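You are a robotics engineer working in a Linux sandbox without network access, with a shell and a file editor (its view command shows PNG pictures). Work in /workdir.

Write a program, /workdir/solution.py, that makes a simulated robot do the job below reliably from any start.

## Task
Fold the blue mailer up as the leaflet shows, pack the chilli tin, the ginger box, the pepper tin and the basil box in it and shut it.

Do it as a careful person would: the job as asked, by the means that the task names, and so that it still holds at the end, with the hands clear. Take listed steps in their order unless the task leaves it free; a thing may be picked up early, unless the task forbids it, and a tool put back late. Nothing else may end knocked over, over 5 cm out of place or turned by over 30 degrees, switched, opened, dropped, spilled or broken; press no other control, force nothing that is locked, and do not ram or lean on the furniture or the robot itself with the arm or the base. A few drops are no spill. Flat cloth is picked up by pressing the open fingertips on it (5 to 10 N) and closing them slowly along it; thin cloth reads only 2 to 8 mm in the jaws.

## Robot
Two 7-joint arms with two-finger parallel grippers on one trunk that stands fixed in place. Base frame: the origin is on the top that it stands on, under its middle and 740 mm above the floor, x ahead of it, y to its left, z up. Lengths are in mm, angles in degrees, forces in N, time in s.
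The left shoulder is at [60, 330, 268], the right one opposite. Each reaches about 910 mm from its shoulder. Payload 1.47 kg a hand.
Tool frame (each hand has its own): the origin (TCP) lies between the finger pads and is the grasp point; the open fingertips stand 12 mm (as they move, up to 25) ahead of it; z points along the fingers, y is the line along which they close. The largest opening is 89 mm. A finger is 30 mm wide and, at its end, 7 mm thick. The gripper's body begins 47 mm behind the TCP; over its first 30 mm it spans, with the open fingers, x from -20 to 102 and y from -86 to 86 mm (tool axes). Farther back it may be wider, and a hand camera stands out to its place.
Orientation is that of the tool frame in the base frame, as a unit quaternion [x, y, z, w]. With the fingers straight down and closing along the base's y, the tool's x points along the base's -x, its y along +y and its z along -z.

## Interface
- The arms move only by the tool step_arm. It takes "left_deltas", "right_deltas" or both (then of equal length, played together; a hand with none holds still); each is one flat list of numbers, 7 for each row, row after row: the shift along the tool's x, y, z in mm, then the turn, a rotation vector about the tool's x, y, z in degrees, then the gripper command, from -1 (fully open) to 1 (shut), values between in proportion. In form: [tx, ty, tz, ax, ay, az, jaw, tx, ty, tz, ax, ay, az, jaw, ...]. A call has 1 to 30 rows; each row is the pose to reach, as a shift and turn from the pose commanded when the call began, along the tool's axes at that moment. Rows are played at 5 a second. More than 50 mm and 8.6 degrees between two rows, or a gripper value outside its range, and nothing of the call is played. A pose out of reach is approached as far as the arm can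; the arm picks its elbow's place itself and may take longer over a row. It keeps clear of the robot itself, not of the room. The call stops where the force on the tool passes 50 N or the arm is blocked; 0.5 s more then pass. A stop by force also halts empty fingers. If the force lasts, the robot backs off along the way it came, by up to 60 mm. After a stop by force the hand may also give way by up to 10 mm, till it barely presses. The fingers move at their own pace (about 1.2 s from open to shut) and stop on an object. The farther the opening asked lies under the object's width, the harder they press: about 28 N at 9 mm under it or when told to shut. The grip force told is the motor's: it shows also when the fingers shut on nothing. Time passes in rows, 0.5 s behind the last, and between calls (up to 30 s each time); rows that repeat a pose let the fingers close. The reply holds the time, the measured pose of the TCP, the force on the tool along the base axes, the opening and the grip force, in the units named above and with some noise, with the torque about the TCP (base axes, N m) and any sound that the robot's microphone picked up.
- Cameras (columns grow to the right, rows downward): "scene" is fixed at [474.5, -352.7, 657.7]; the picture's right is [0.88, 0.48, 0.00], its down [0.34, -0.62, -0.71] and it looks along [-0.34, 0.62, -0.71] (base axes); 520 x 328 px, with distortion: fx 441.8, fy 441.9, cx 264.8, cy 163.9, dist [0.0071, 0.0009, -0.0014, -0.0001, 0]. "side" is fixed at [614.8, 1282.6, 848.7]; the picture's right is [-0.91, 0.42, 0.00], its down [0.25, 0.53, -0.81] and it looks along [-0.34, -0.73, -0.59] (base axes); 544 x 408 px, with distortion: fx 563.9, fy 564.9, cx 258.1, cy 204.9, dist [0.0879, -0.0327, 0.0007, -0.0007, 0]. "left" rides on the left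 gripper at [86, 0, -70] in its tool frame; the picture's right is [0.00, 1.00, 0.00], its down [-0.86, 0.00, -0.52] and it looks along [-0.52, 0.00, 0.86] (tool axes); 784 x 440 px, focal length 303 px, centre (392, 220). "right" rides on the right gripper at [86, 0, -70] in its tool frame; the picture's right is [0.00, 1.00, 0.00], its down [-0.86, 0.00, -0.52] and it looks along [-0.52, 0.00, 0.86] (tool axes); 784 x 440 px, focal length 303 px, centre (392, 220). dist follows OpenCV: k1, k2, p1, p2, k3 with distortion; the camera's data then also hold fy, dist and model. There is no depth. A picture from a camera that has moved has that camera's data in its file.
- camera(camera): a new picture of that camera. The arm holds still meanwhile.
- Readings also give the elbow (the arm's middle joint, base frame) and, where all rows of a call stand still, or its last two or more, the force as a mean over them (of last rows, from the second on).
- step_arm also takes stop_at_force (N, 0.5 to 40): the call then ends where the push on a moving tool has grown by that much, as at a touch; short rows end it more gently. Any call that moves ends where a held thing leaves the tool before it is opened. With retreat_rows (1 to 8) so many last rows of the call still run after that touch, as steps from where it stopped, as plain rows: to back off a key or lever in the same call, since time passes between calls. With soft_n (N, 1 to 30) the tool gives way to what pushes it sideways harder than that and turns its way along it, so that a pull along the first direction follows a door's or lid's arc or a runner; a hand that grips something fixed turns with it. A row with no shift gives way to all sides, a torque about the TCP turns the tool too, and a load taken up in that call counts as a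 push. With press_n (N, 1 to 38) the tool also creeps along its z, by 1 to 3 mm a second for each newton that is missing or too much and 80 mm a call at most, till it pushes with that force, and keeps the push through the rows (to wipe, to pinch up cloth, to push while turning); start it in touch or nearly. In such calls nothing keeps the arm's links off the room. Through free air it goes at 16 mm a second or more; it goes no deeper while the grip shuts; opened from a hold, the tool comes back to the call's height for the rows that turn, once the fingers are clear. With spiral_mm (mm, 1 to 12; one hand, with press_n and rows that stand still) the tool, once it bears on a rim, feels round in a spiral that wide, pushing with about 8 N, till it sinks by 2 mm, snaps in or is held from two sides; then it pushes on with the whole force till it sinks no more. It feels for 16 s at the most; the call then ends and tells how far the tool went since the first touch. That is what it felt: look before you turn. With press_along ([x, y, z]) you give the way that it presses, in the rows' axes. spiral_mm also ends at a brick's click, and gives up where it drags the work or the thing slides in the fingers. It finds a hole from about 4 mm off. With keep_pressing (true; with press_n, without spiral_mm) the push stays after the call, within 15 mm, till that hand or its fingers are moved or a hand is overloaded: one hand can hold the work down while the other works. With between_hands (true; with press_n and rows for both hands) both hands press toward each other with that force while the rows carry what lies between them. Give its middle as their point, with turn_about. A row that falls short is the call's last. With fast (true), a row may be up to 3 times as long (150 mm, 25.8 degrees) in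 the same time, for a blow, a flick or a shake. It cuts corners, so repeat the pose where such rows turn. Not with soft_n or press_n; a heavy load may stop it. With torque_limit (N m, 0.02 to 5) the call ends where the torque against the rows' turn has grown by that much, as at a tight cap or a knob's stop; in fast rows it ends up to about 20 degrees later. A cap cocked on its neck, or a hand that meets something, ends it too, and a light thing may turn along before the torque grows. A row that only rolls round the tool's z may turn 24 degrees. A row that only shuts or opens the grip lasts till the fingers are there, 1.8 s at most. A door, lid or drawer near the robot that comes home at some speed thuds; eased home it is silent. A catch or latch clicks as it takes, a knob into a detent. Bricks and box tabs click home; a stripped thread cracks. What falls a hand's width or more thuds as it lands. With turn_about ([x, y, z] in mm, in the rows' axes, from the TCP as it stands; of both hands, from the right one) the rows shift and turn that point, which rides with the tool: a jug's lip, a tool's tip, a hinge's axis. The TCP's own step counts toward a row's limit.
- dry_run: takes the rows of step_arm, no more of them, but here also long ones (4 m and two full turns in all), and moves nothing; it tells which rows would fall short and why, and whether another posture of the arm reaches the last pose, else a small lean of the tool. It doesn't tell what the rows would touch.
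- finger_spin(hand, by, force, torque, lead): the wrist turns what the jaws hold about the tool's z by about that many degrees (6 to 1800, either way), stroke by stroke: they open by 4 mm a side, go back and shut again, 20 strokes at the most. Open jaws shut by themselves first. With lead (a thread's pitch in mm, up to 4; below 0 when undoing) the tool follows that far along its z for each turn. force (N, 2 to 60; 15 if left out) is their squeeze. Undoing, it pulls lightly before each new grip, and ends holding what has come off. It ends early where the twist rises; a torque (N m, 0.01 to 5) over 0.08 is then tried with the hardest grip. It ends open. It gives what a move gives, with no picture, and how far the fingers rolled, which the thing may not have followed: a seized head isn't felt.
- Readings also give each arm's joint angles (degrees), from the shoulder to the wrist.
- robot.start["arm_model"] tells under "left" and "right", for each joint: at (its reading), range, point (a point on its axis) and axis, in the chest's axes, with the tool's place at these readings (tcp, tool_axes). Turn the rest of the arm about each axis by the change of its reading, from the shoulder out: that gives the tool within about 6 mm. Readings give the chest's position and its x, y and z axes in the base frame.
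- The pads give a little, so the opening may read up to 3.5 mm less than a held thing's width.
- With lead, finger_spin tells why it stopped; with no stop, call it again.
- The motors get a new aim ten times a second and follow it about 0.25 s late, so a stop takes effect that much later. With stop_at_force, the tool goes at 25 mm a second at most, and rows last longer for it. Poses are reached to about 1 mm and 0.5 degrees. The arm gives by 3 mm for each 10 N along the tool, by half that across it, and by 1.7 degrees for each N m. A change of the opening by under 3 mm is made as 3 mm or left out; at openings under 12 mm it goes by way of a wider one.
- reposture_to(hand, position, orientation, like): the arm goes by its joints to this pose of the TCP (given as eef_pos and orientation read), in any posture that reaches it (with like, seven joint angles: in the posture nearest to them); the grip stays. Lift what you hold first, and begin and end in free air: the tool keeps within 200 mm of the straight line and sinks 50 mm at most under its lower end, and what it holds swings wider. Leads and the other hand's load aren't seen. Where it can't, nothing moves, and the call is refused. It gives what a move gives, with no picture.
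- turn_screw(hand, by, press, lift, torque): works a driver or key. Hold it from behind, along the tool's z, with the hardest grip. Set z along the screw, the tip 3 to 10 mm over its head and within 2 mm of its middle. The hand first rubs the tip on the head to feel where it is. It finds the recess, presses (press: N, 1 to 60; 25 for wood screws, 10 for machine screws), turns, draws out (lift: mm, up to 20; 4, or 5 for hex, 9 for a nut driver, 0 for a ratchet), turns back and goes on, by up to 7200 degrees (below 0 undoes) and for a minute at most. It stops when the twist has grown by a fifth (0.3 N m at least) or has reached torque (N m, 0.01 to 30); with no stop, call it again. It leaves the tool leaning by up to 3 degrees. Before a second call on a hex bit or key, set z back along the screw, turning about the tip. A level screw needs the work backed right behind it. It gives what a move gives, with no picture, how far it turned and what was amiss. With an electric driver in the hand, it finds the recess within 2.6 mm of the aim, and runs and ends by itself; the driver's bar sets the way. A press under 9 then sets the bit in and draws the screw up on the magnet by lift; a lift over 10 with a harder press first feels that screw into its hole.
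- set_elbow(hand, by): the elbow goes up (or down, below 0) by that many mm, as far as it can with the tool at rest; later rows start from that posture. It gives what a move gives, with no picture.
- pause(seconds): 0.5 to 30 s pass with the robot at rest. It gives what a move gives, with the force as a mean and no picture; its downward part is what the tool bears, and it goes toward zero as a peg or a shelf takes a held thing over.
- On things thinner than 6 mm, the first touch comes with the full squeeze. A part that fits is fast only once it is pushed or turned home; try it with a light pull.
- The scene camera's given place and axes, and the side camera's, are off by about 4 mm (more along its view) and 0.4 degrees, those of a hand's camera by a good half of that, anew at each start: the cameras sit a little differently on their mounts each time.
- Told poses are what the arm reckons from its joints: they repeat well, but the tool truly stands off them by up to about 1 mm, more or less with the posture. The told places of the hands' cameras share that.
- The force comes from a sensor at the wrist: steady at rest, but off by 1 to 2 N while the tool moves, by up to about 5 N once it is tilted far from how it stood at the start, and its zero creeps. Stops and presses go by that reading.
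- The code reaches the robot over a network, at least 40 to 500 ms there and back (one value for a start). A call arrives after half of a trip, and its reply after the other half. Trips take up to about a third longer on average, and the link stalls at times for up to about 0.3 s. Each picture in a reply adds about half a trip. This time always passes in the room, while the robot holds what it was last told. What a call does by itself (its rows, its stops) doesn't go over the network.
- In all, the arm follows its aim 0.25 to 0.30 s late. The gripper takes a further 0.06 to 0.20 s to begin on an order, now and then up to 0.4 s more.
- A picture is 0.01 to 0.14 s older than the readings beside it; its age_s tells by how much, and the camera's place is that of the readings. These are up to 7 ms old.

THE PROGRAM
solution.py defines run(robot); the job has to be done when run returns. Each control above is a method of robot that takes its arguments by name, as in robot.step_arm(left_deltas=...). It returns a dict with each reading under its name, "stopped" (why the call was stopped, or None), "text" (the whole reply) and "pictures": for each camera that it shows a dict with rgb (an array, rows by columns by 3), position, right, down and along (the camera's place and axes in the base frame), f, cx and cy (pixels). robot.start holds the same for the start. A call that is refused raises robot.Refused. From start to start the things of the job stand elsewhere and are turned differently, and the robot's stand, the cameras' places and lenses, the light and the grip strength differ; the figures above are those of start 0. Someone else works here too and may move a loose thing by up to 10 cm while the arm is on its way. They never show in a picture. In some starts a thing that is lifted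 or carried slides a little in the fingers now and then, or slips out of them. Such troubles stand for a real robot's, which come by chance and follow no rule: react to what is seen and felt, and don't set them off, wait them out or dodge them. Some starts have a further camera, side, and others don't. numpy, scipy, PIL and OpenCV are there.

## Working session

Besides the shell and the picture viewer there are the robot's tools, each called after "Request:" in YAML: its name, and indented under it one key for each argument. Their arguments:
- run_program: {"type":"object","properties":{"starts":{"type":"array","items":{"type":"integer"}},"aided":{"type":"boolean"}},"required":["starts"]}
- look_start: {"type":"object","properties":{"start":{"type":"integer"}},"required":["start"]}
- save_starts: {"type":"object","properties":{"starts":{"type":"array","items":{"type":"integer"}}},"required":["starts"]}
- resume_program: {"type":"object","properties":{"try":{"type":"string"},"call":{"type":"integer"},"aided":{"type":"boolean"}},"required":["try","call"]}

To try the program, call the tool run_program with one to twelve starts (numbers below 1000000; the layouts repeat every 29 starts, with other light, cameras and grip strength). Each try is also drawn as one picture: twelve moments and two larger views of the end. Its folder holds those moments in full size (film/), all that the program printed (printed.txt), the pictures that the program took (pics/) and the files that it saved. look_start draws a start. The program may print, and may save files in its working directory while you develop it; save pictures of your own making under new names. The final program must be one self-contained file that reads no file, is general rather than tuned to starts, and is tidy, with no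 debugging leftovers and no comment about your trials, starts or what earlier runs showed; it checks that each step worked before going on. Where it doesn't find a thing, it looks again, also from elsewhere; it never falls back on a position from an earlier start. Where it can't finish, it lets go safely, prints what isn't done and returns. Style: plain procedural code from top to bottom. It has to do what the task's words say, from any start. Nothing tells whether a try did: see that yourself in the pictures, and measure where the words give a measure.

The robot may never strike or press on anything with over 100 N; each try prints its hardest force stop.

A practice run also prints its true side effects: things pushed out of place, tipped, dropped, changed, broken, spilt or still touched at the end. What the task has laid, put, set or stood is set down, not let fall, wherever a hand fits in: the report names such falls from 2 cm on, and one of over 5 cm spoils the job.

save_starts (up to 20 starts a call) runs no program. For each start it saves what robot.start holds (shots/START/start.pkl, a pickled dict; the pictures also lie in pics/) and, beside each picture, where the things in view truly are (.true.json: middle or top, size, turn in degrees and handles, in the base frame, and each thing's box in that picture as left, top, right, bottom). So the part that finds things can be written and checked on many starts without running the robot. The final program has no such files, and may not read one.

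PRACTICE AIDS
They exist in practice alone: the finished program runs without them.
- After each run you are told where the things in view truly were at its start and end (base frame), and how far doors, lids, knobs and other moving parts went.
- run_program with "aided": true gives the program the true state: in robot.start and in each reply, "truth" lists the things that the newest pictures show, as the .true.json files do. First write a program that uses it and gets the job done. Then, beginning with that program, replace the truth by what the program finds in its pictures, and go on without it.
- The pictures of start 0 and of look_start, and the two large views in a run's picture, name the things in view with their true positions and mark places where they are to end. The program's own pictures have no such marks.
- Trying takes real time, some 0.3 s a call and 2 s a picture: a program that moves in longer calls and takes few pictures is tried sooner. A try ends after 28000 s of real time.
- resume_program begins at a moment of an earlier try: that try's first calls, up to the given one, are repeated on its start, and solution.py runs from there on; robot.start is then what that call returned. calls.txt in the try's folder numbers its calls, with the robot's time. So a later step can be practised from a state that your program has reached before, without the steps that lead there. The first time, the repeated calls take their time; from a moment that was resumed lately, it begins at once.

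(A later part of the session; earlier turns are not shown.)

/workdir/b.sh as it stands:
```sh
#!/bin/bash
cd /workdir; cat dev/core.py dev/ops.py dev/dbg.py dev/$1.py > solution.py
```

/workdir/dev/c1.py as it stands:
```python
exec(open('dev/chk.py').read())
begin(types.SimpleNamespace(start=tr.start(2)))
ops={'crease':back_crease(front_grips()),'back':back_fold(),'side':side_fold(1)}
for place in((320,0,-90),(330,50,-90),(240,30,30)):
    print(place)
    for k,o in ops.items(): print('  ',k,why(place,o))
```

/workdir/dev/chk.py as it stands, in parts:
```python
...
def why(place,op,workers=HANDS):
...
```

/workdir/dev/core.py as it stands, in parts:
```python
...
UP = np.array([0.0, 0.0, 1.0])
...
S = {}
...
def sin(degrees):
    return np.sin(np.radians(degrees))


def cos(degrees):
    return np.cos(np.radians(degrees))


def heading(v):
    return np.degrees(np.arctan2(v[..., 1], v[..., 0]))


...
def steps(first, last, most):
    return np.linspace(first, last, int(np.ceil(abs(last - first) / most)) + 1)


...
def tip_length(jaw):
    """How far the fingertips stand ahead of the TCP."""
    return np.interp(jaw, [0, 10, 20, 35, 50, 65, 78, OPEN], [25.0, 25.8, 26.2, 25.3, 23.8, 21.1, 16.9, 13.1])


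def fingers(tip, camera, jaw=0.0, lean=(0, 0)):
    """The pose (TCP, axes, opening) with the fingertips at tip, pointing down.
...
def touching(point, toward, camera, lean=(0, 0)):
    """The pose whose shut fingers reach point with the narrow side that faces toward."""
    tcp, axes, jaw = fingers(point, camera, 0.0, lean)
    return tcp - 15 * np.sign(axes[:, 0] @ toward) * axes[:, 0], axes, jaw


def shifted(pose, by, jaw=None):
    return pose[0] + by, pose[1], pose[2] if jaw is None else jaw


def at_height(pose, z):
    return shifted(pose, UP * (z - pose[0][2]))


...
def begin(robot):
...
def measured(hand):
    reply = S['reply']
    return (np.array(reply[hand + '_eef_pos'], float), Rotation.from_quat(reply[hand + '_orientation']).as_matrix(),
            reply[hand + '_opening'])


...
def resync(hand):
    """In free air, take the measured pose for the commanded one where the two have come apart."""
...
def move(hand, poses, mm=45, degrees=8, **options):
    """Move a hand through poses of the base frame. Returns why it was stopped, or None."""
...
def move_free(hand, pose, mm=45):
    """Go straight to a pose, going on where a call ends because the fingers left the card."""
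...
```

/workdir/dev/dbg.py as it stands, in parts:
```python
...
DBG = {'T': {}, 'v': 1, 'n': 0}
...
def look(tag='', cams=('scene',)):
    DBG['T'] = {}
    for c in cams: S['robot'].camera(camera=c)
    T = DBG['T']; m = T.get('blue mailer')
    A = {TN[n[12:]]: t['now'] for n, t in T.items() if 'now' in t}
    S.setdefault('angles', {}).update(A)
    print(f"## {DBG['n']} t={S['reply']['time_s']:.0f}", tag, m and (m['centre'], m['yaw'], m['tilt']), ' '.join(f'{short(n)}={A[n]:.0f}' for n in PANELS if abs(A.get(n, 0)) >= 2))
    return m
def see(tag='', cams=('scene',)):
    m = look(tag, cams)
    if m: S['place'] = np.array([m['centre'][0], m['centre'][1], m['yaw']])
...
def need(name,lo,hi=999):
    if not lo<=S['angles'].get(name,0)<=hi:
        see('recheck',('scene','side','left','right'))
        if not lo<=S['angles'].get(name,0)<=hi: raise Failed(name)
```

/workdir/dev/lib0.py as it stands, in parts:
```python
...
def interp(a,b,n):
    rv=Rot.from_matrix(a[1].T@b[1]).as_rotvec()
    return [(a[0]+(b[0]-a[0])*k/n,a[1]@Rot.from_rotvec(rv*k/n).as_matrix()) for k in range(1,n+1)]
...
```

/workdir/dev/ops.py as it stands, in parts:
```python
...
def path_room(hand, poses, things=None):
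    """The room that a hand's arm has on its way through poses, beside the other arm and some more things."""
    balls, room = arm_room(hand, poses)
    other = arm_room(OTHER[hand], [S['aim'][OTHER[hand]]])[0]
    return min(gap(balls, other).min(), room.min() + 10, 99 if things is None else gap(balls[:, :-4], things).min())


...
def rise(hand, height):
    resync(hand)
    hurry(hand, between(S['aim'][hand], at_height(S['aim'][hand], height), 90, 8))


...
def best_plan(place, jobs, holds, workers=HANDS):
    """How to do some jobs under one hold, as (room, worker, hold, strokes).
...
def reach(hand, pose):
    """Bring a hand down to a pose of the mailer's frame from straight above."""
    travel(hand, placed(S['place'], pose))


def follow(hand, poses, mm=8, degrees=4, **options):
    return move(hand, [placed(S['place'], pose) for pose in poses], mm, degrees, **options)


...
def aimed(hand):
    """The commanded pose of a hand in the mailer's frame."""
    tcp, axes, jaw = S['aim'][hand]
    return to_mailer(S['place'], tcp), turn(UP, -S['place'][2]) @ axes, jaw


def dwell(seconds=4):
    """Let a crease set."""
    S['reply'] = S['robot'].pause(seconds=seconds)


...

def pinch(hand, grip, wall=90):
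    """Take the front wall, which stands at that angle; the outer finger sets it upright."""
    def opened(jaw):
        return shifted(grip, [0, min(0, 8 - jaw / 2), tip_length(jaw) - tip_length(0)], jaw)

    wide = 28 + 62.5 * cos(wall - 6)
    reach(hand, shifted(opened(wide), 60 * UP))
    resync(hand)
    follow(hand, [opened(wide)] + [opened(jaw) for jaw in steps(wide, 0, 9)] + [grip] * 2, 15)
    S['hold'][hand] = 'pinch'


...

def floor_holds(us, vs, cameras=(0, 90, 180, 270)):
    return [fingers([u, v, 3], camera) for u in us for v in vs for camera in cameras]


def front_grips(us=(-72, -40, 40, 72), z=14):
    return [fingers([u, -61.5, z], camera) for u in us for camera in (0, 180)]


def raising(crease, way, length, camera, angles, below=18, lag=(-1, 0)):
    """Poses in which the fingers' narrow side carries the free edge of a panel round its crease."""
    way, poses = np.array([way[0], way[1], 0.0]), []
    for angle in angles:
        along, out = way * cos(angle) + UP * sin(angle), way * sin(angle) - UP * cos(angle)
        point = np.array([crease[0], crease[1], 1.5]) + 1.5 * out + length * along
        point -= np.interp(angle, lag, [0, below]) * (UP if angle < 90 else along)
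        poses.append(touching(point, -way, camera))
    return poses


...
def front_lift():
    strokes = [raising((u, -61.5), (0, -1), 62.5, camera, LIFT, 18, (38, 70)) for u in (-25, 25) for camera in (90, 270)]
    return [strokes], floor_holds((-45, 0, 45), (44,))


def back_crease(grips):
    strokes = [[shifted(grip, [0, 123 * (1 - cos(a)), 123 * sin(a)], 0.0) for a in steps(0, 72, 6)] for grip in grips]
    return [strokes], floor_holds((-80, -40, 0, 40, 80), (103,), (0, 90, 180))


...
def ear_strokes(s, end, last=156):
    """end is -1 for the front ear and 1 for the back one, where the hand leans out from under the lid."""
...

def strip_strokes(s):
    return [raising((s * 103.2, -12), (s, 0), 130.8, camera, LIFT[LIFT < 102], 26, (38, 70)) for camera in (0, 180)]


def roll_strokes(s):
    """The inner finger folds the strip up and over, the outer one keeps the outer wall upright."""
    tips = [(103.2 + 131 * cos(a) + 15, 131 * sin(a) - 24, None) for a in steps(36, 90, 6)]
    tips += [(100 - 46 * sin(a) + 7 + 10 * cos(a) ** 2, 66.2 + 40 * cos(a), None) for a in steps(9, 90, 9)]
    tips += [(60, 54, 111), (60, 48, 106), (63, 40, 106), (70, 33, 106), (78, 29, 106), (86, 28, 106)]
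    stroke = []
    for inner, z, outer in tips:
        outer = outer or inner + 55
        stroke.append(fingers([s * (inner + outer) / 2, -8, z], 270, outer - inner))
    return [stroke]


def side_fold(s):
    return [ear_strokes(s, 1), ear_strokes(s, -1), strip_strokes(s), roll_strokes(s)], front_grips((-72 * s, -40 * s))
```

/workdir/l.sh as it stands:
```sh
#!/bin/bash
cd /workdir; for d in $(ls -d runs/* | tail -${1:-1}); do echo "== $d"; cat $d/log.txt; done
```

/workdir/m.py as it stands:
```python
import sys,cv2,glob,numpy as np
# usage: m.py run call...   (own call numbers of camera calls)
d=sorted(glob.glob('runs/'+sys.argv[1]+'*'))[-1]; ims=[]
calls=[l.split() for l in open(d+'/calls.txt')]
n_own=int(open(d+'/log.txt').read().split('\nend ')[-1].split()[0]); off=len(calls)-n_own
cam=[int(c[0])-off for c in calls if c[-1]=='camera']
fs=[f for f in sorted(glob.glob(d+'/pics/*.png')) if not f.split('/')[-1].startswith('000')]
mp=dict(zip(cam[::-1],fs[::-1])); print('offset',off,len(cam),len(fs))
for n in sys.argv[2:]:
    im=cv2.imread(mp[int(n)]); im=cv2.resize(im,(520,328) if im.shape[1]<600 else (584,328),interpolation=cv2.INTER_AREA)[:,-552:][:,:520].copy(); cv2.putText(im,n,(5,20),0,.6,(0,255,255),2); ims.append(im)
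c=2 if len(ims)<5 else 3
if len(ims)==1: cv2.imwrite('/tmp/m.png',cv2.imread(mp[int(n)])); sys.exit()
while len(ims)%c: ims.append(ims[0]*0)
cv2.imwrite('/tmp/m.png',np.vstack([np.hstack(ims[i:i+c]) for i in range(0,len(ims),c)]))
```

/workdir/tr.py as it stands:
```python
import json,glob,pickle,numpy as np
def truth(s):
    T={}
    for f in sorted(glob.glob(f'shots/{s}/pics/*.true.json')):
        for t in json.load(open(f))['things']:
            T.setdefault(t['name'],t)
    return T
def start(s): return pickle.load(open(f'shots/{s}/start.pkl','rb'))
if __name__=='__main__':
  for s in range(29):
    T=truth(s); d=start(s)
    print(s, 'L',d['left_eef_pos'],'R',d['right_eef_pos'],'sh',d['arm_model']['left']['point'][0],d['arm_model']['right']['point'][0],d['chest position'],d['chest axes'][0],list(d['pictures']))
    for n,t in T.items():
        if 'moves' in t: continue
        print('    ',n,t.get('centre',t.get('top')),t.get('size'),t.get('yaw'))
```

```bash
cd /workdir; ./l.sh 3 | cut -c1-260
```

```text
== runs/022_start2
variant 0
## 1 t=0 start ([296.0, 37.0, 2.0], 117.0, 0) 
  #6 t=10 l tip [  25.  -144.5   66.5] F [ 0.4 -0.5  0.8] oF [-4.2 10.7 30.9] op 88.8  
  #7 t=12 l tip [  24.9 -144.6   19.9] F [-0.  -0.2  0.1] oF [-4.3 10.8 31. ] op 5.5  
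  #8 t=14 l tip [  25.1 -145.    -0.7] F [ 0.  -0.6  0. ] oF [-4.  10.5 30.6] op 0.0 stopped in row 9 (left hand): force 
  #9 t=19 l tip [  26.1 -131.7   31.5] F [  3.9 -14.3   2.8] oF [-4.4 10.8 31.2] op 0.0  
## 10 t=19 bite ([296.0, 38.0, 2.0], 117.0, 0) front=30
   extra [-0.  10.3 -0.6]
  #11 t=24 l tip [ 24.7 -63.2  60.3] F [-0.  -0.5  0.5] oF [-1.   1.2  2.9] op 0.0 stopped in row 18 (left hand): the force on the tool passed its limit at 50 N (the readings are from after the stop) 
   !! step_arm stopped in row 18 (left hand): the force on the tool passed its limit at 50 N (the readings are from after the stop); the commanded pose is now the measured one [34.1, -3.8, 6.3, 147.7, 2.1, 36.5, 65.4] [43.9, 7.1, 10.4, 148.1, -2.8, 25.1, -60.2
## 13 t=26 pushed ([295.0, 38.0, 2.0], 117.0, 0) front=50
## 16 t=29 front ([295.0, 38.0, 2.0], 117.0, 0) front=50
carry 31.683671008827716 left [-72.  -61.5  39. ]
  #20 t=37 l tip [-72.2 -90.5  75.1] F [ 0.2 -0.5  0.7] oF [0.1 0.2 0. ] op 73.3  
  #21 t=42 l tip [-74.5 -60.3  18.7] F [-0.2  1.6  7.8] oF [-0.1 -0.  -0.1] op 3.0  
## 22 t=42 gripped ([295.0, 34.0, 2.0], 117.0, 0) front=89
## 24 t=48 carried ([322.0, 0.0, 2.0], -90.0, 0) front=89
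## 31 t=61 lifted ([364.0, 2.0, 59.0], -91.0, 69) front=22 back=69
## 35 t=69 down ([321.0, 1.0, 2.0], -90.0, 0) front=90 back=30
## 42 t=78 let go ([330.0, -1.0, 32.0], -92.0, 11) front=68 ro=2 rt=5 ri=5
   route 5 [array([258.1,  72.6, 121.7]), array([382.1, 288. , 121.7]), array([721.7, 507.5,  84.6]), array([653.5, -12.3,  84.6])]
[-0.2  0.2  2. ] [ 1.6 -2.3 17.8]
## 49 t=97 back pushed ([332.0, 2.0, 2.0], -93.0, 0) front=50 lid=13 flap=2 rbe=-4
## 51 t=100 back ([332.0, 2.0, 2.0], -93.0, 0) back=76
side 1 13.415610119606516 right [-72.  -61.5  39. ]
  #54 t=105 l tip [ -0.6 181.7 267.8] F [-0.2  0.6 -0.1] oF [0.1 0.2 0.2] op 0.0  
  #55 t=108 l tip [-71.6 -90.3 269.9] F [-0.3  0.1  0.4] oF [ 0.1 -0.2  0.2] op 0.0  
  #56 t=110 l tip [-72.2 -90.1  75. ] F [-0.9  0.5  1. ] oF [0.1 0.1 0.1] op 73.6  
  #57 t=114 l tip [-70.1 -58.2  18.2] F [-0.   2.7  7.7] oF [0.3 0.  0. ] op 3.0  
## 58 t=114 pinched ([336.0, 0.0, 2.0], -93.0, 0) front=89 back=73
## 60 t=116 carried ([332.0, 46.0, 2.0], -91.0, 0) front=89 back=73
## 65 t=129 pushed ([332.0, 47.0, 2.0], -90.0, 0) front=89 back=71 rbe=142
## 68 t=135 ear ([332.0, 47.0, 2.0], -90.0, 0) front=89 back=71 rbe=82
## 74 t=151 pushed ([333.0, 47.0, 2.0], -90.0, 0) front=89 back=71 rfe=152 rbe=82
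## 77 t=155 ear ([333.0, 47.0, 2.0], -90.0, 0) front=89 back=71 rfe=88
  #78 t=161 r tip [255.1 -11.9  55.1] F [-0.1  0.  -0.1] oF [ 0.4  0.3 12.6] op 0.0  
  #79 t=162 r tip [255.  -11.9  20. ] F [-0.1 -0.4  0. ] oF [-0.3 -0.4 13.3] op 0.0  
  #80 t=165 r tip [254.8 -11.6  -0.8] F [0.4 0.3 0.6] oF [-0.5  0.1  1.5] op 0.0 stopped in row 10 (right hand): force 
  #81 t=169 r tip [238.4 -12.4  43.8] F [ 0.4 -0.4 -0.4] oF [-0.6  0.9  1. ] op 0.0  
## 82 t=169 bite ([333.0, 47.0, 2.0], -90.0, 0) front=89 rfe=88 rbe=82
   extra [-3.5 -0.  -0.9]
  #83 t=174 r tip [101.5 -12.1 105. ] F [ 0.1 -0.1 -0.4] oF [-0.6  0.9  0.9] op 0.0  
## 85 t=177 pushed ([333.0, 47.0, 2.0], -90.0, 0) front=89 rfe=88 rbe=82
  #86 t=179 r tip [229.3 -12.   82.9] F [-0.  -0.1 -0.3] oF [-0.5  0.7  0.5] op 0.0  
  #87 t=180 r tip [229.8 -12.5 144.5] F [ 0.   0.1 -0.2] oF [-0.2  0.5  0.6] op 0.0  
## 88 t=180 side ([333.0, 47.0, 2.0], -90.0, 0) front=89 back=71 rfe=88
## 92 t=180 recheck ([333.0, 47.0, 2.0], -90.0, 0) front=89 back=71 rfe=88
Traceback (most recent call last):
  File "solution.py", line 589, in run
    main()
    ~~~~^^
  File "solution.py", line 654, in main
    side(1,V); side(-1,V)
    ~~~~^^^^^
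  File "solution.py", line 619, in side
    lift_edge(h,sl,(s,0),[6,5,7,6][V],20); dwell(3); look('pushed',(h,)); follow(h,[shifted(sl[-8],[s*5,0,0]),shifted(sl[18],[s*10,0,0])],35); rise(h,170); see('side',(h,)); need(n+' outer',30)
                                                                                                                                                                              ~~~~^^^^^^^^^^^^^^^
  File "solution.py", line 610, in need
    if not lo<=S['angles'].get(name,0)<=hi: raise Failed(name)
                                            ^^^^^^^^^^^^^^^^^^
<run_path>.Failed: right outer
end 92 180.3 [43.2, -9.8, 1.9, 164.5, 0.2, 24.3, 134.9] [25.2, -30.6, 4.0, 155.1, 2.6, 55.3, 117.3]
== runs/022_start31
variant 1
## 1 t=0 start ([296.0, 37.0, 2.0], 117.0, 0) 
  #6 t=11 l tip [  24.5 -144.9   66.5] F [-0.1  0.   0.1] oF [-5.   9.2 30.2] op 88.7  
  #7 t=12 l tip [  25.6 -144.6   18.6] F [ 0.1  0.  -0.1] oF [-5.7 10.3 33.1] op 12.7  
  #8 t=15 l tip [  25.4 -144.9   -0.7] F [-0.1 -0.3  0.2] oF [-5.6 10.3 32.6] op 0.0 stopped in row 9 (left hand): force 
  #9 t=20 l tip [  25.7 -130.8   31.7] F [  4.  -13.7   2.7] oF [-5.5 10.6 33.1] op 0.0  
## 10 t=20 bite ([296.0, 38.0, 2.0], 117.0, 0) front=30
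   extra [-0.  10.7 -0.6]
  #11 t=24 l tip [ 21.9 -59.7  63.6] F [ 0.7 -2.4  7. ] oF [-0.6  1.4  3.2] op 0.0 stopped in row 18 (left hand): the force on the tool passed its limit at 52 N (the readings are from after the stop) 
   !! step_arm stopped in row 18 (left hand): the force on the tool passed its limit at 52 N (the readings are from after the stop); the commanded pose is now the measured one [22.8, -4.5, 18.5, 147.7, 3.7, 36.7, 64.6] [42.0, 7.2, 12.3, 148.2, -3.7, 24.8, -59.
## 13 t=27 pushed ([291.0, 34.0, 2.0], 118.0, 0) front=85
## 16 t=30 front ([291.0, 34.0, 2.0], 118.0, 0) front=51
carry 31.682207915493585 left [-72.  -61.5  39. ]
  #20 t=37 l tip [  24.2 -140.   100.1] F [-0.  -0.1  0.2] oF [-0.   0.1 -0.2] op 0.0  
  #21 t=39 l tip [-71.8 -89.5  99.5] F [-0.1  0.   0.3] oF [-0.2  0.2 -0.4] op 0.0  
  #22 t=41 l tip [-71.6 -89.5  74. ] F [ 0.1 -0.   0. ] oF [-0.1  0.3 -0.2] op 72.8  
  #23 t=50 l tip [-72.8 -60.3  16.1] F [-0.8  1.9  5.5] oF [ 0.2  0.2 -0.2] op 7.6  
## 24 t=50 gripped ([287.0, 30.0, 2.0], 118.0, 0) front=82
## 26 t=56 carried ([320.0, 2.0, 2.0], -90.0, 0) front=89
## 33 t=70 lifted ([363.0, 4.0, 59.0], -91.0, 70) front=21 back=70
## 37 t=78 down ([320.0, 3.0, 2.0], -90.0, 0) front=90 back=30
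## 44 t=87 let go ([329.0, 0.0, 34.0], -92.0, 12) front=70 ro=2 rt=5 ri=5
   route 6 [array([258.1,  71.9, 123.6]), array([382.6, 287.4, 123.6]), array([720.3, 507.4,  84.6]), array([652.5, -11.3,  84.6])]
[-0.4 -0.   1.3] [ 0.7 -2.3 17.5]
## 51 t=106 back pushed ([332.0, 4.0, 2.0], -93.0, 0) front=50 lid=14 flap=2 rbe=-3
## 53 t=109 back ([332.0, 4.0, 2.0], -93.0, 0) back=76 lid=3
side 1 13.40382254603913 right [-72.  -61.5  39. ]
  #56 t=114 l tip [  0.8 180.8 267.8] F [ 0.1 -0.1  0.2] oF [ 0.3  0.2 -0.3] op 0.0  
  #57 t=118 l tip [-71.5 -90.1 270.3] F [-0.3 -0.3  0.2] oF [ 0.1  0.1 -0.3] op 0.0  
  #58 t=120 l tip [-72.6 -89.7  73.9] F [-0.2 -0.3 -0.1] oF [-0.1  0.2 -0.1] op 72.8  
  #59 t=129 l tip [-71.  -59.1  15.8] F [0.5 0.8 4.8] oF [ 0.2  0.2 -0.3] op 8.7  
## 60 t=129 pinched ([340.0, 4.0, 2.0], -93.0, 0) front=80 back=73 lid=3
## 62 t=132 carried ([330.0, 50.0, 2.0], -90.0, 0) front=90 back=71 lid=2
## 67 t=145 pushed ([331.0, 50.0, 2.0], -90.0, 0) front=90 back=70 rbe=142
## 70 t=151 ear ([331.0, 50.0, 2.0], -90.0, 0) front=90 back=70 rbe=82
## 76 t=167 pushed ([330.0, 50.0, 2.0], -90.0, 0) front=90 back=70 rfe=152 rbe=82
## 79 t=172 ear ([331.0, 50.0, 2.0], -90.0, 0) front=90 back=70 rfe=87
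  #80 t=178 r tip [255.2 -12.2  54.8] F [0.  0.1 0. ] oF [ 0.3 -0.6  4.6] op 0.0  
  #81 t=179 r tip [255.4 -12.1  19.9] F [-0.1  0.  -0.3] oF [0.5 0.1 3.3] op 0.0  
  #82 t=181 r tip [255.2 -11.8  -0.7] F [0.2 0.3 0.1] oF [-0.2 -0.6  1.1] op 0.0 stopped in row 10 (right hand): force 
  #83 t=186 r tip [240.7 -12.1  44.1] F [ 2.6  0.4 -0.3] oF [-2.1 -0.4  0.8] op 0.0  
## 84 t=186 bite ([331.0, 50.0, 2.0], -90.0, 0) front=90 rfe=87 ro=12 rt=8 ri=8
   extra [-2.7 -0.  -0.6]
  #85 t=190 r tip [102.5 -12.4 104.9] F [ 0.3  0.2 -0.2] oF [0.  0.1 1. ] op 0.0  
## 87 t=194 pushed ([331.0, 50.0, 2.0], -90.0, 0) front=90 rfe=87 rbe=82
  #88 t=196 r tip [230.8 -12.   82.5] F [ 0.1 -0.1 -0.4] oF [-0.3  0.4  1. ] op 0.0  
  #89 t=197 r tip [230.8 -11.9 145.5] F [0.4 0.5 0.4] oF [-0.3  0.2  0.9] op 0.0  
## 90 t=197 side ([331.0, 50.0, 2.0], -90.0, 0) front=90 back=70 rfe=87
## 94 t=197 recheck ([331.0, 50.0, 2.0], -90.0, 0) front=90 back=70 rfe=87
Traceback (most recent call last):
  File "solution.py", line 589, in run
    main()
    ~~~~^^
  File "solution.py", line 654, in main
    side(1,V); side(-1,V)
    ~~~~^^^^^
  File "solution.py", line 619, in side
    lift_edge(h,sl,(s,0),[6,5,7,6][V],20); dwell(3); look('pushed',(h,)); follow(h,[shifted(sl[-8],[s*5,0,0]),shifted(sl[18],[s*10,0,0])],35); rise(h,170); see('side',(h,)); need(n+' outer',30)
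                                                                                                                                                                              ~~~~^^^^^^^^^^^^^^^
  File "solution.py", line 610, in need
    if not lo<=S['angles'].get(name,0)<=hi: raise Failed(name)
                                            ^^^^^^^^^^^^^^^^^^
<run_path>.Failed: right outer
end 94 197.2 [43.0, -8.7, 2.2, 164.3, -0.2, 24.6, 135.1] [25.1, -30.9, 4.7, 155.2, 3.0, 55.3, 117.2]
== runs/022_start60
variant 2
## 1 t=0 start ([296.0, 37.0, 2.0], 117.0, 0) 
  #6 t=12 l tip [  24.6 -144.4   67.4] F [-0.4  0.  -0.2] oF [-4.7 10.6 31.3] op 88.8  
  #7 t=14 l tip [  25.4 -144.6   19.3] F [-0.  -0.2  0. ] oF [-4.6 10.5 31.3] op 6.4  
  #8 t=17 l tip [  24.5 -144.8   -0.9] F [ 0.1  0.  -0.1] oF [-4.6 10.2 31.1] op 0.0 stopped in row 10 (left hand): force 
  #9 t=22 l tip [  26.1 -129.8   31.2] F [  3.5 -13.4   2. ] oF [-4.2 10.7 31.2] op 0.0  
## 10 t=22 bite ([295.0, 37.0, 2.0], 117.0, 0) front=30
   extra [ 0.  11.6 -0.9]
  #11 t=27 l tip [ 23.8 -59.   59.6] F [-0.4 -0.8 -0.1] oF [ 0.1 -0.   1.1] op 0.0 stopped in row 18 (left hand): the force on the tool passed its limit at 51 N (the readings are from after the stop) 
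   !! step_arm stopped in row 18 (left hand): the force on the tool passed its limit at 51 N (the readings are from after the stop); the commanded pose is now the measured one [25.4, -3.9, 15.8, 147.8, 3.0, 36.5, 65.4] [41.4, 7.3, 12.8, 148.1, -3.8, 24.9, -59.
## 13 t=30 pushed ([294.0, 37.0, 2.0], 117.0, 0) front=50
## 16 t=34 front ([294.0, 37.0, 2.0], 117.0, 0) front=50
carry 31.69622515396041 left [-72.  -61.5  39. ]
  #20 t=41 l tip [  24.2 -137.1  100.6] F [-0.2 -0.2 -0.1] oF [0.  0.  0.5] op 0.0  
  #21 t=44 l tip [-72.6 -90.6  99.9] F [-0.2  0.  -0.2] oF [-0.   0.1  0.4] op 0.0  
  #22 t=45 l tip [-71.4 -90.   67.2] F [ 0.8 -0.2  0. ] oF [-0.1  0.3  0.4] op 38.0  
  #23 t=54 l tip [-73.4 -60.5  17.6] F [1.6 2.4 8.4] oF [-0.   0.1  0.4] op 2.8  
## 24 t=54 gripped ([294.0, 36.0, 2.0], 117.0, 0) front=89
## 26 t=61 carried ([322.0, -1.0, 2.0], -90.0, 0) front=89
## 33 t=75 let go ([331.0, -2.0, 31.0], -92.0, 11) front=67 ro=2 rt=4 ri=4
  #34 t=79 l tip [ -0.2 320.9  53.7] F [ 0.3  0.  -0.2] oF [ 0.4 -2.3 17.4] op 24.0  
  #35 t=80 l tip [ -0.  321.4  20.4] F [ 0.2 -0.3 -0.1] oF [ 0.6 -2.3 17.8] op 0.0  
  #36 t=84 l tip [ -0.2 321.6  -5.7] F [0.4 0.  0.1] oF [ 0.6 -2.1 17.4] op 0.0  
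  #37 t=90 l tip [ -2.  303.6  76.3] F [-0.5  3.2 -0.1] oF [ 1.  -2.4 17.9] op 0.0  
## 38 t=90 bite ([332.0, 1.0, 2.0], -92.0, 0) front=50 lid=10 flap=3
   extra [ 0.  -0.2 -6. ]
  #39 t=98 l tip [ -0.3  20.  202.5] F [ 0.2 -0.2 -0.5] oF [ 0.7 -2.1 17.5] op 0.0  
  #40 t=99 l tip [ -0.2 -20.3 187.1] F [0.3 0.  0.1] oF [ 0.7 -2.3 17.6] op 0.0  
[ 0.4  0.2 -0.1] [ 0.6 -2.4 17.6]
## 42 t=104 back pushed ([332.0, 1.0, 2.0], -92.0, 0) front=50 back=4
## 44 t=108 back ([332.0, 1.0, 2.0], -92.0, 0) front=50 lid=20
## 48 t=108 recheck ([332.0, 1.0, 2.0], -92.0, 0) front=50 lid=20
Traceback (most recent call last):
  File "solution.py", line 589, in run
    main()
    ~~~~^^
  File "solution.py", line 653, in main
    follow(h,st[::-2][:8],49); see('back'); need('back',65)
                                            ~~~~^^^^^^^^^^^
  File "solution.py", line 610, in need
    if not lo<=S['angles'].get(name,0)<=hi: raise Failed(name)
                                            ^^^^^^^^^^^^^^^^^^
<run_path>.Failed: back
end 48 107.9 [31.1, 23.1, 5.4, 89.7, -2.2, 67.5, 35.0] [22.1, -6.8, 1.7, 166.0, 0.2, 20.5, 113.4]
```

```bash
cd /workdir; cat > dev/c3.py <<'E'
exec(open('dev/chk.py').read())
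begin(types.SimpleNamespace(start=tr.start(2)))
print(why((296,37,117),front_lift()))
E
python dev/c3.py; grep '!!' runs/022_start*/log.txt | cut -c170-; ls runs/022_start31/film; python m.py 022_start31 10 13 44 84
```

```text
22 l hold [-45.  44.] 0{}
      st [  25. -139.] -90 {} gap 22 [32, 8, 11]
d pose is now the measured one [34.1, -3.8, 6.3, 147.7, 2.1, 36.5, 65.4] [43.9, 7.1, 10.4, 148.1, -2.8, 25.1, -60.2] [341.5, 87.8, 85.3] [277.6, -21.7, 27.3]
ed pose is now the measured one [22.8, -4.5, 18.5, 147.7, 3.7, 36.7, 64.6] [42.0, 7.2, 12.3, 148.2, -3.7, 24.8, -59.7] [339.5, 83.8, 88.6] [277.9, -21.0, 27.3]
ed pose is now the measured one [25.4, -3.9, 15.8, 147.8, 3.0, 36.5, 65.4] [41.4, 7.3, 12.8, 148.1, -3.8, 24.9, -59.5] [338.2, 85.1, 84.6] [278.0, -21.6, 26.9]
00_0s.png
01_11s.png
02_27s.png
03_50s.png
04_62s.png
05_78s.png
06_88s.png
07_106s.png
08_129s.png
09_149s.png
10_178s.png
11_199s.png
offset 0 24 24
```

View /tmp/m.png

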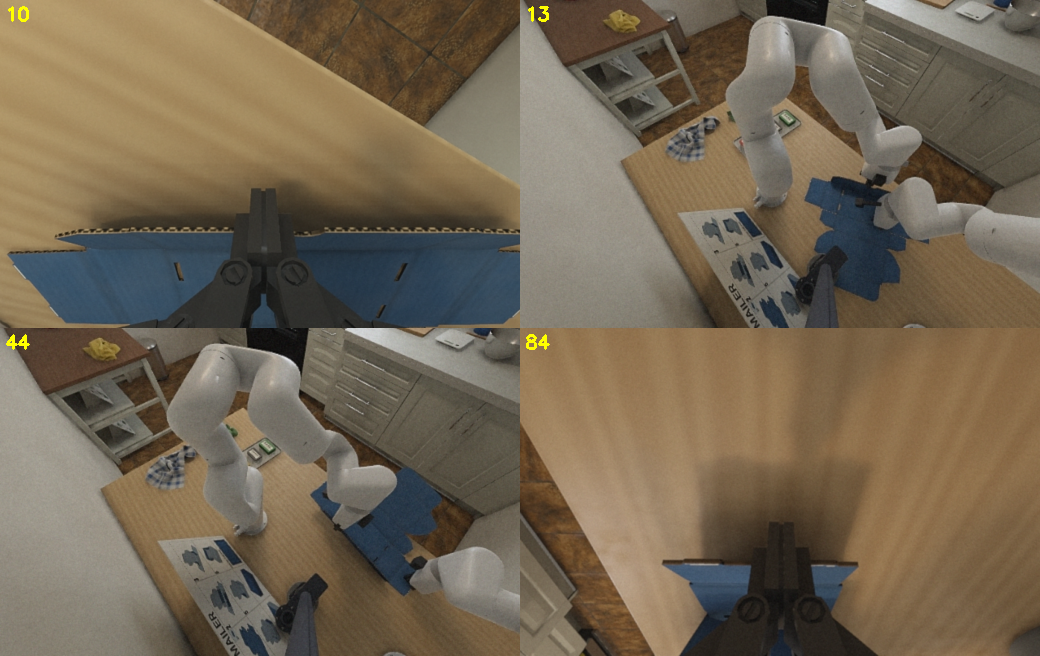

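```bash
cd /workdir; python - <<'E'
s=open('dev/ops.py').read()
s=s.replace("room.min() + 10, 99","room.min() + 20, 99")
a=s.index('def pinch'); b=s.index('def floor_holds')
s=s[:a]+'''def spread(grip, jaw):
    """A grip on the front wall, opened outward: the inner finger stays near the wall's foot."""
    return shifted(grip, [0, min(0, 8 - jaw / 2), tip_length(jaw) - tip_length(0)], jaw)


def pinch(hand, grip):
    """Take the front wall; the outer finger sets it upright."""
    wide = 24 + 62.5 * cos(S['angles']['front'] - 6)
    reach(hand, shifted(spread(grip, wide), 62 * UP))
    resync(hand)
    set_jaw(hand, wide)
    follow(hand, [spread(grip, wide)] + [spread(grip, jaw) for jaw in steps(wide, 0, 9)], 15)
    for _ in range(4):
        if measured(hand)[2] > 4.5:
            move(hand, [S['aim'][hand]] * 3)
    S['hold'][hand] = 'pinch'


def set_jaw(hand, jaw):
    """Open or shut empty fingers and wait for them."""
    for _ in range(3):
        if abs(measured(hand)[2] - jaw) > 3:
            move(hand, [shifted(S['aim'][hand], 0, jaw)])


def let_go(hand):
    if S['hold'][hand] == 'press':
        move_free(hand, shifted(S['aim'][hand], 22 * UP), 12)
    elif S['hold'][hand] == 'pinch':
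        grip = aimed(hand)
        follow(hand, [spread(grip, jaw) for jaw in (16, 30, 45, 60, 72, 72)], 15)
        set_jaw(hand, 72)
    S['hold'][hand] = None


'''+s[b:]
a=s.index('def raising'); b=s.index('def back_crease')
s=s[:a]+'''def raising(crease, way, length, camera, angles, below=18):
    """Poses in which the fingers' narrow side carries the free edge of a panel round its crease."""
    way, poses = np.array([way[0], way[1], 0.0]), []
    for angle, radius in np.broadcast(angles, length):
        along, out = way * cos(angle) + UP * sin(angle), way * sin(angle) - UP * cos(angle)
        point = np.array([crease[0], crease[1], 1.5]) + 1.5 * out + radius * along - below * (UP if angle < 90 else along)
        poses.append(touching([point[0], point[1], max(point[2], 1)], -way, camera))
    return poses


def lift_edge(hand, edge, way, newtons, last):
    """Get a flat panel off the table: push on its cut edge, carry it up by friction and let the crease set a little."""
    way = np.array([way[0], way[1], 0.0])
    beside = shifted(edge, 6 * way)
    reach(hand, shifted(beside, 20 * UP))
    resync(hand)
    set_jaw(hand, 0)
    follow(hand, [shifted(beside, z * UP) for z in np.r_[14, 8, 4, steps(2, -7, 1.5)]], stop_at_force=3)
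    start = shifted(aimed(hand), -3 * way)
    follow(hand, [start] * 6 + [shifted(start, 62.5 * (way * (cos(a) - 1) + UP * sin(a))) for a in steps(0, last, last / 18)],
           press_n=newtons, press_along=(-edge[1].T @ way).tolist())
    look('bite', (hand,))  # DEV
    dwell(1.5)
    follow(hand, [shifted(aimed(hand), (62.5 * (1 - cos(last)) + 0.7 * newtons + 8) * way)], 12)
    resync(hand)
    look('rel', (hand,))  # DEV
    return [at_height(beside, aimed(hand)[0][2]), beside]


def front_lift():
    angles = np.r_[0, steps(18, 112, 6)]
    strokes = [raising((u, -61.5), (0, -1), np.interp(angles, [0, 18, 78], [62.5, 58.5, 62.5]), camera, angles)
               for u in (-25, 25) for camera in (90, 270)]
    return [strokes], floor_holds((-45, 0, 45), (44,))


'''+s[b:]
a=s.index('def strip_strokes')
s=s[:a]+'''def strip_strokes(s):
    """The shut fingers raise the side strip and lay its end over; then, opened, they roll it in over the ears."""
    strokes, angles = [], np.r_[0, steps(6, 96, 4)]
    for camera in (0, 180):
        stroke = []
        for angle in angles:
            stroke += raising((s * 103.2, -10), (s, 0), np.interp(angle, [0, 6, 30, 70], [130.8, 127, 120, 122]), camera, [angle],
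                              np.interp(angle, [25, 70], [11, 22]))
        for angle in steps(24, 78, 6):
            roll = np.interp(angle, [42, 78], [0, 90])
            stroke.append(fingers([s * (100 - 44 * sin(angle) + 15 * cos(roll) + 6.5 * sin(roll)), -10, 70 + 38 * cos(angle)],
                                  camera + roll if camera else -roll))
        for inner, outer, z in ((70, 105, 78), (62, 111, 78), (62, 111, 78), (62, 111, 78), (61, 111, 66), (60, 111, 54), (60, 106, 48),
                                (63, 106, 40), (70, 106, 33), (78, 106, 29), (86, 106, 28), (94, 106, 28), (100, 100, 28)):
            stroke.append(fingers([s * (inner + outer) / 2, -10, z], 270, outer - inner))
        strokes.append(stroke)
    return strokes


def side_fold(s):
    return [ear_strokes(s, 1), ear_strokes(s, -1), strip_strokes(s)], front_grips((-72 * s, -40 * s))
'''
open('dev/ops.py','w').write(s)
E
cat > dev/m4.py <<'E'
def main():
    see('start',('scene','side','right')); DBG['v']=2; S['hold']['left']='pinch'; s=1
    room,h,g,(be,fe,sl)=best_plan(S['place'],*side_fold(s)); print(room,h,len(sl),heading(sl[0][1][:,0]))
    lead=lift_edge(h,sl[0],(s,0),10,46)
    follow(h,lead+sl[1:6],15,8); look('up',(h,))
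    for a,b in ((6,14),(14,25),(25,35),(35,39),(39,42),(42,45),(45,99)):
        follow(h,sl[a:b],15,8); look('roll',(h,)); need('right outer',15)
    move(h,[S['aim'][h]]*6); look('squeezed',(h,'scene'))
    set_jaw(h,40); rise(h,150); see('done',(h,'scene','side'))
E
./b.sh m4; python dev/c1.py
```

```text
(320, 0, -90)
   crease 32 l hold [ 80. 103.] 90{}
      st [-72.  -61.5] 180 {} gap 65 [12, 8, 14]
   back 33 l hold [214.   0.] 0{}
      st [  0.  298.7] 90 {} gap 109 [15, 4, 13]
   side 2 r hold [-72.  -61.5] 180{}
      st [199.9 109. ] 0 {'j7': 20} gap 40 [21, 8, 8]
      st [150.1 -92. ] -90 {'j4': 13, 'col': 4} gap 35 [21, 4, 8]
      st [249. -10.] 0 {'j4': 22, 'j7': -5, 'col': 19} gap 36 [34, 2, 8]
(330, 50, -90)
   crease 39 l hold [ 80. 103.] 90{}
      st [-72.  -61.5] 180 {} gap 66 [12, 8, 13]
   back 44 l hold [214.   0.] 0{}
      st [  0.  298.7] 90 {} gap 109 [15, 4, 13]
   side 13 r hold [-72.  -61.5] 180{}
      st [199.9 109. ] 0 {'j7': 16} gap 40 [21, 8, 8]
      st [150.1 -92. ] -90 {} gap 35 [21, 4, 8]
      st [249. -10.] 0 {'j7': -1} gap 36 [34, 2, 8]
(240, 30, 30)
   crease 14 r hold [-80. 103.] 0{'j4': 19, 'col': 14, 'obs': 17}
      st [ 72.  -61.5] 0 {} gap 59 [12, 1, 9]
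   back -81 r hold [214.   0.] 0{}
      st [ 50.  298.7] 90 {'col': -78} gap -76 [6, 13, 17]
   side 21 l hold [-72.  -61.5] 180{}
      st [199.9 109. ] 0 {} gap 40 [21, 8, 8]
      st [150.1 -92. ] -90 {} gap 35 [21, 4, 8]
      st [249. -10.] 0 {} gap 36 [34, 2, 8]
```

Request:
resume_program:
  try: "022_start2"
  call: 77
  aided: true

```text
start 2: the program ran to its end; ended at 202 s after 35 calls; force stops 1, the hardest at 50 N; side effects: parcel front is still touched; picture: runs/023_start2/film.png
truly, at the start (base frame, mm): blue mailer middle [296.0, 37.0, 2.0], turned 117.0 degrees; chilli tin middle [126.0, 580.0, 15.0], turned -92.0 degrees; blue mailer inside top [292.0, 35.0, 3.0], turned 117.0 degrees; ginger box middle [206.0, 577.0, 15.0], turned -92.0 degrees; pepper tin middle [286.0, 575.0, 15.0], turned -92.0 degrees; basil box middle [366.0, 572.0, 15.0], turned -92.0 degrees; blue checked towel middle [-26.0, 793.0, 16.0], its own corners [[108.0, 782.0, 1.0], [63.0, 856.0, 5.0], [-166.0, 781.0, 3.0], [-64.0, 656.0, 1.0]], 30% lying open; blue mailer left front ear middle [435.0, -35.0, 2.0], turned to -0.0 degrees (shut 90.0, open 0.0); blue mailer front wall middle [378.0, 79.0, 2.0], turned to 0.0 degrees (shut 90.0, open 0.0); blue mailer left outer wall middle [357.0, -84.0, 2.0], turned to 0.0 degrees (shut 90.0, open 0.0); green napkin middle [253.0, 786.0, 18.0], its own corners [[283.0, 770.0, 1.0], [293.0, 891.0, 10.0], [157.0, 781.0, 51.0], [183.0, 709.0, 1.0]], 30% lying open; blue mailer left wall top middle [373.0, -115.0, 2.0], turned to 0.0 degrees (shut 90.0, open 0.0); blue mailer left inner wall middle [388.0, -145.0, 2.0], turned to 0.0 degrees (shut 90.0, open 0.0); blue mailer right front ear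 middle [320.0, 192.0, 2.0], turned to -0.0 degrees (shut 90.0, open 0.0); white parts tray middle [246.0, 576.0, 6.0], turned -92.0 degrees; blue mailer left back ear middle [272.0, -118.0, 2.0], turned to 0.0 degrees (shut 90.0, open 0.0)
truly, at the end (base frame, mm): blue mailer middle [333.0, 48.0, 2.0], turned -90.0 degrees; chilli tin middle [126.0, 580.0, 15.0], turned -92.0 degrees; blue mailer inside top [337.0, 48.0, 3.0], turned -90.0 degrees; ginger box middle [206.0, 577.0, 15.0], turned -92.0 degrees; pepper tin middle [286.0, 575.0, 15.0], turned -92.0 degrees; basil box middle [366.0, 572.0, 15.0], turned -92.0 degrees; blue mailer right inner wall middle [333.0, -72.0, 77.0], turned to 62.1 degrees (shut 90.0, open 0.0); blue mailer left front ear middle [271.0, 175.0, 32.0], turned to -0.0 degrees (shut 90.0, open 0.0); blue mailer front wall middle [271.0, 48.0, 33.0], turned to 88.9 degrees (shut 90.0, open 0.0); blue mailer right wall top middle [333.0, -96.0, 54.0], turned to 28.6 degrees (shut 90.0, open 0.0); blue mailer left outer wall middle [333.0, 183.0, 2.0], turned to 0.4 degrees (shut 90.0, open 0.0); blue mailer right front ear middle [298.0, -53.0, 32.0], turned to 87.6 degrees (shut 90.0, open 0.0); blue mailer right lid wing middle [429.0, -68.0, 121.0], turned to 0.4 degrees (shut 90.0, open 0.0); blue mailer right back ear middle [377.0, -56.0, 38.0], turned to 81.7 degrees (shut 90.0, open 0.0); blue mailer right outer wall middle [333.0, -76.0, 26.0], turned to 51.0 degrees (shut 90.0, open 0.0); blue mailer left wall top middle [333.0, 217.0, 2.0], turned to -0.2 degrees (shut 90.0, open 0.0)
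truly, parts that move: blue mailer left front ear turns from 90 (shut) to 0 (open) degrees: -0 at the start, -0 to -0 on the way, -0 at the end; blue mailer front wall turns from 90 (shut) to 0 (open) degrees: 0 at the start, 0 to 89.7 on the way, 88.9 at the end; blue mailer left outer wall turns from 90 (shut) to 0 (open) degrees: 0 at the start, -0.7 to 0.7 on the way, 0.4 at the end; blue mailer left wall top turns from 90 (shut) to 0 (open) degrees: 0 at the start, -0.7 to 0 on the way, -0.2 at the end; blue mailer left inner wall turns from 90 (shut) to 0 (open) degrees: 0 at the start, -0.6 to 0 on the way, -0.3 at the end; blue mailer right front ear turns from 90 (shut) to 0 (open) degrees: -0 at the start, -0 to 152.5 on the way, 87.6 at the end; blue mailer left back ear turns from 90 (shut) to 0 (open) degrees: 0 at the start, -0.9 to 0.2 on the way, -0.9 at the end; blue mailer back wall turns from 90 (shut) to 0 (open) degrees: -0 at the start, -0 to 76.3 on the way, 71.5 at the end
```

```bash
cd /workdir; ./l.sh 1 | cut -c1-260
```

```text
== runs/023_start2
## 3 t=155 start ([333.0, 47.0, 2.0], -90.0, 0) front=89 back=71 rfe=88
13.94193383744529 right 48 0.0
  #4 t=162 r tip [254.7 -10.2  54.9] F [-0.  -0.1  0. ] oF [ 0.5  0.1 12.4] op 0.0  
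  #5 t=163 r tip [254.6 -10.3  20.8] F [-0.1 -0.1 -0.1] oF [-0.4 -0.3 13. ] op 0.0  
  #6 t=165 r tip [255.2 -10.2  -0.6] F [ 0.2 -0.   0.1] oF [-0.7  0.   1.1] op 0.0 stopped in row 8 (right hand): force 
  #7 t=171 r tip [228.8 -10.2  44.6] F [ 7.2 -0.2  3.6] oF [-7.8 -0.4  4.2] op 0.0  
## 8 t=171 bite ([332.0, 51.0, 2.0], -90.0, 0) front=89 rfe=88 rbe=82 rt=27 ri=17
  #10 t=175 r tip [260.6 -10.9  43.8] F [ 0.2 -0.   0.1] oF [-0.7  1.1  1.4] op 0.0  
## 11 t=175 rel ([333.0, 47.0, 2.0], -90.0, 0) front=89 back=72 rt=10 ri=4
  #12 t=178 r tip [233.6  -9.3  34.5] F [3.1 0.3 0.2] oF [-3.   0.4  1.4] op 0.0  
## 13 t=178 up ([332.0, 48.0, 2.0], -90.0, 0) front=89 rfe=88 rbe=82 ro=5 rt=22 ri=12
  #14 t=180 r tip [192.1  -9.2  79.7] F [ 2.3 -0.   0.4] oF [-1.8  0.1  0.6] op 0.0  
## 15 t=180 roll ([333.0, 48.0, 2.0], -90.0, 0) front=89 rfe=88 rbe=82 ro=25 rt=36 ri=17
  #16 t=183 r tip [109.   -8.9 102.4] F [ 1.  -0.7  0.8] oF [-1.4  0.1  0.4] op 0.0  
## 17 t=183 roll ([333.0, 48.0, 2.0], -90.0, 0) front=89 rfe=88 rbe=84 ro=75 rt=36 ri=14
  #18 t=188 r tip [65.2 -8.9 80.1] F [ 1.4 -0.7  1.5] oF [-1.6  0.2  0.5] op 0.0  
## 19 t=188 roll ([333.0, 48.0, 2.0], -90.0, 0) front=89 rfe=90 rbe=99 ro=90 rt=55 ri=18
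  #20 t=190 r tip [88.2 -6.  80.7] F [ 1.4 -0.8  1. ] oF [-1.2  0.3  0.7] op 48.8  
## 21 t=190 roll ([333.0, 48.0, 2.0], -90.0, 0) front=89 rfe=90 rbe=99 ro=90 rt=55 ri=16
  #22 t=192 r tip [83.3 -6.9 53. ] F [-0.2 -2.3  6.3] oF [-0.8  0.6 -0.5] op 48.1  
## 23 t=192 roll ([333.0, 48.0, 2.0], -90.0, 0) front=89 rfe=90 rbe=93 ro=90 rt=33 ri=81
  #24 t=194 r tip [87.9 -6.3 48.7] F [ -0.1 -12.   37.5] oF [ 0.5  1.3 -0.9] op 38.9  
## 25 t=194 roll ([334.0, 48.0, 2.0], -90.0, 0) front=89 rfe=90 rbe=90 ro=90 rt=21 ri=105
  #26 t=196 r tip [90.  -5.7 49.1] F [-10.2 -14.5  40.2] oF [ 1.3  1.6 -0.4] op 33.7  
## 27 t=196 roll ([334.0, 48.0, 2.0], -90.0, 0) front=89 rfe=90 rbe=89 ro=89 rt=21 ri=107
  #28 t=198 r tip [90.3 -5.7 48.3] F [-10.  -14.1  38.7] oF [ 2.6  1.5 -0.7] op 32.9  
## 30 t=198 squeezed ([334.0, 47.0, 2.0], -90.0, 0) front=89 rfe=90 rbe=89 ro=89 rt=22 ri=108
  #31 t=201 r tip [89.6 -4.9 50.5] F [-0.  -0.8  1.4] oF [-1.1  1.   0.2] op 40.0  
  #32 t=202 r tip [100.7  -5.9 105. ] F [ 0.1 -0.1 -0.3] oF [-0.5  0.5  0.9] op 40.0  
## 35 t=202 done ([333.0, 48.0, 2.0], -90.0, 0) front=89 rfe=88 rbe=82 ro=51 rt=29 ri=62
end 35 201.5 [43.2, -9.8, 2.0, 164.5, 0.0, 24.4, 135.1] [-43.6, -63.3, 76.5, 138.5, 65.3, 79.5, 171.4]
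```

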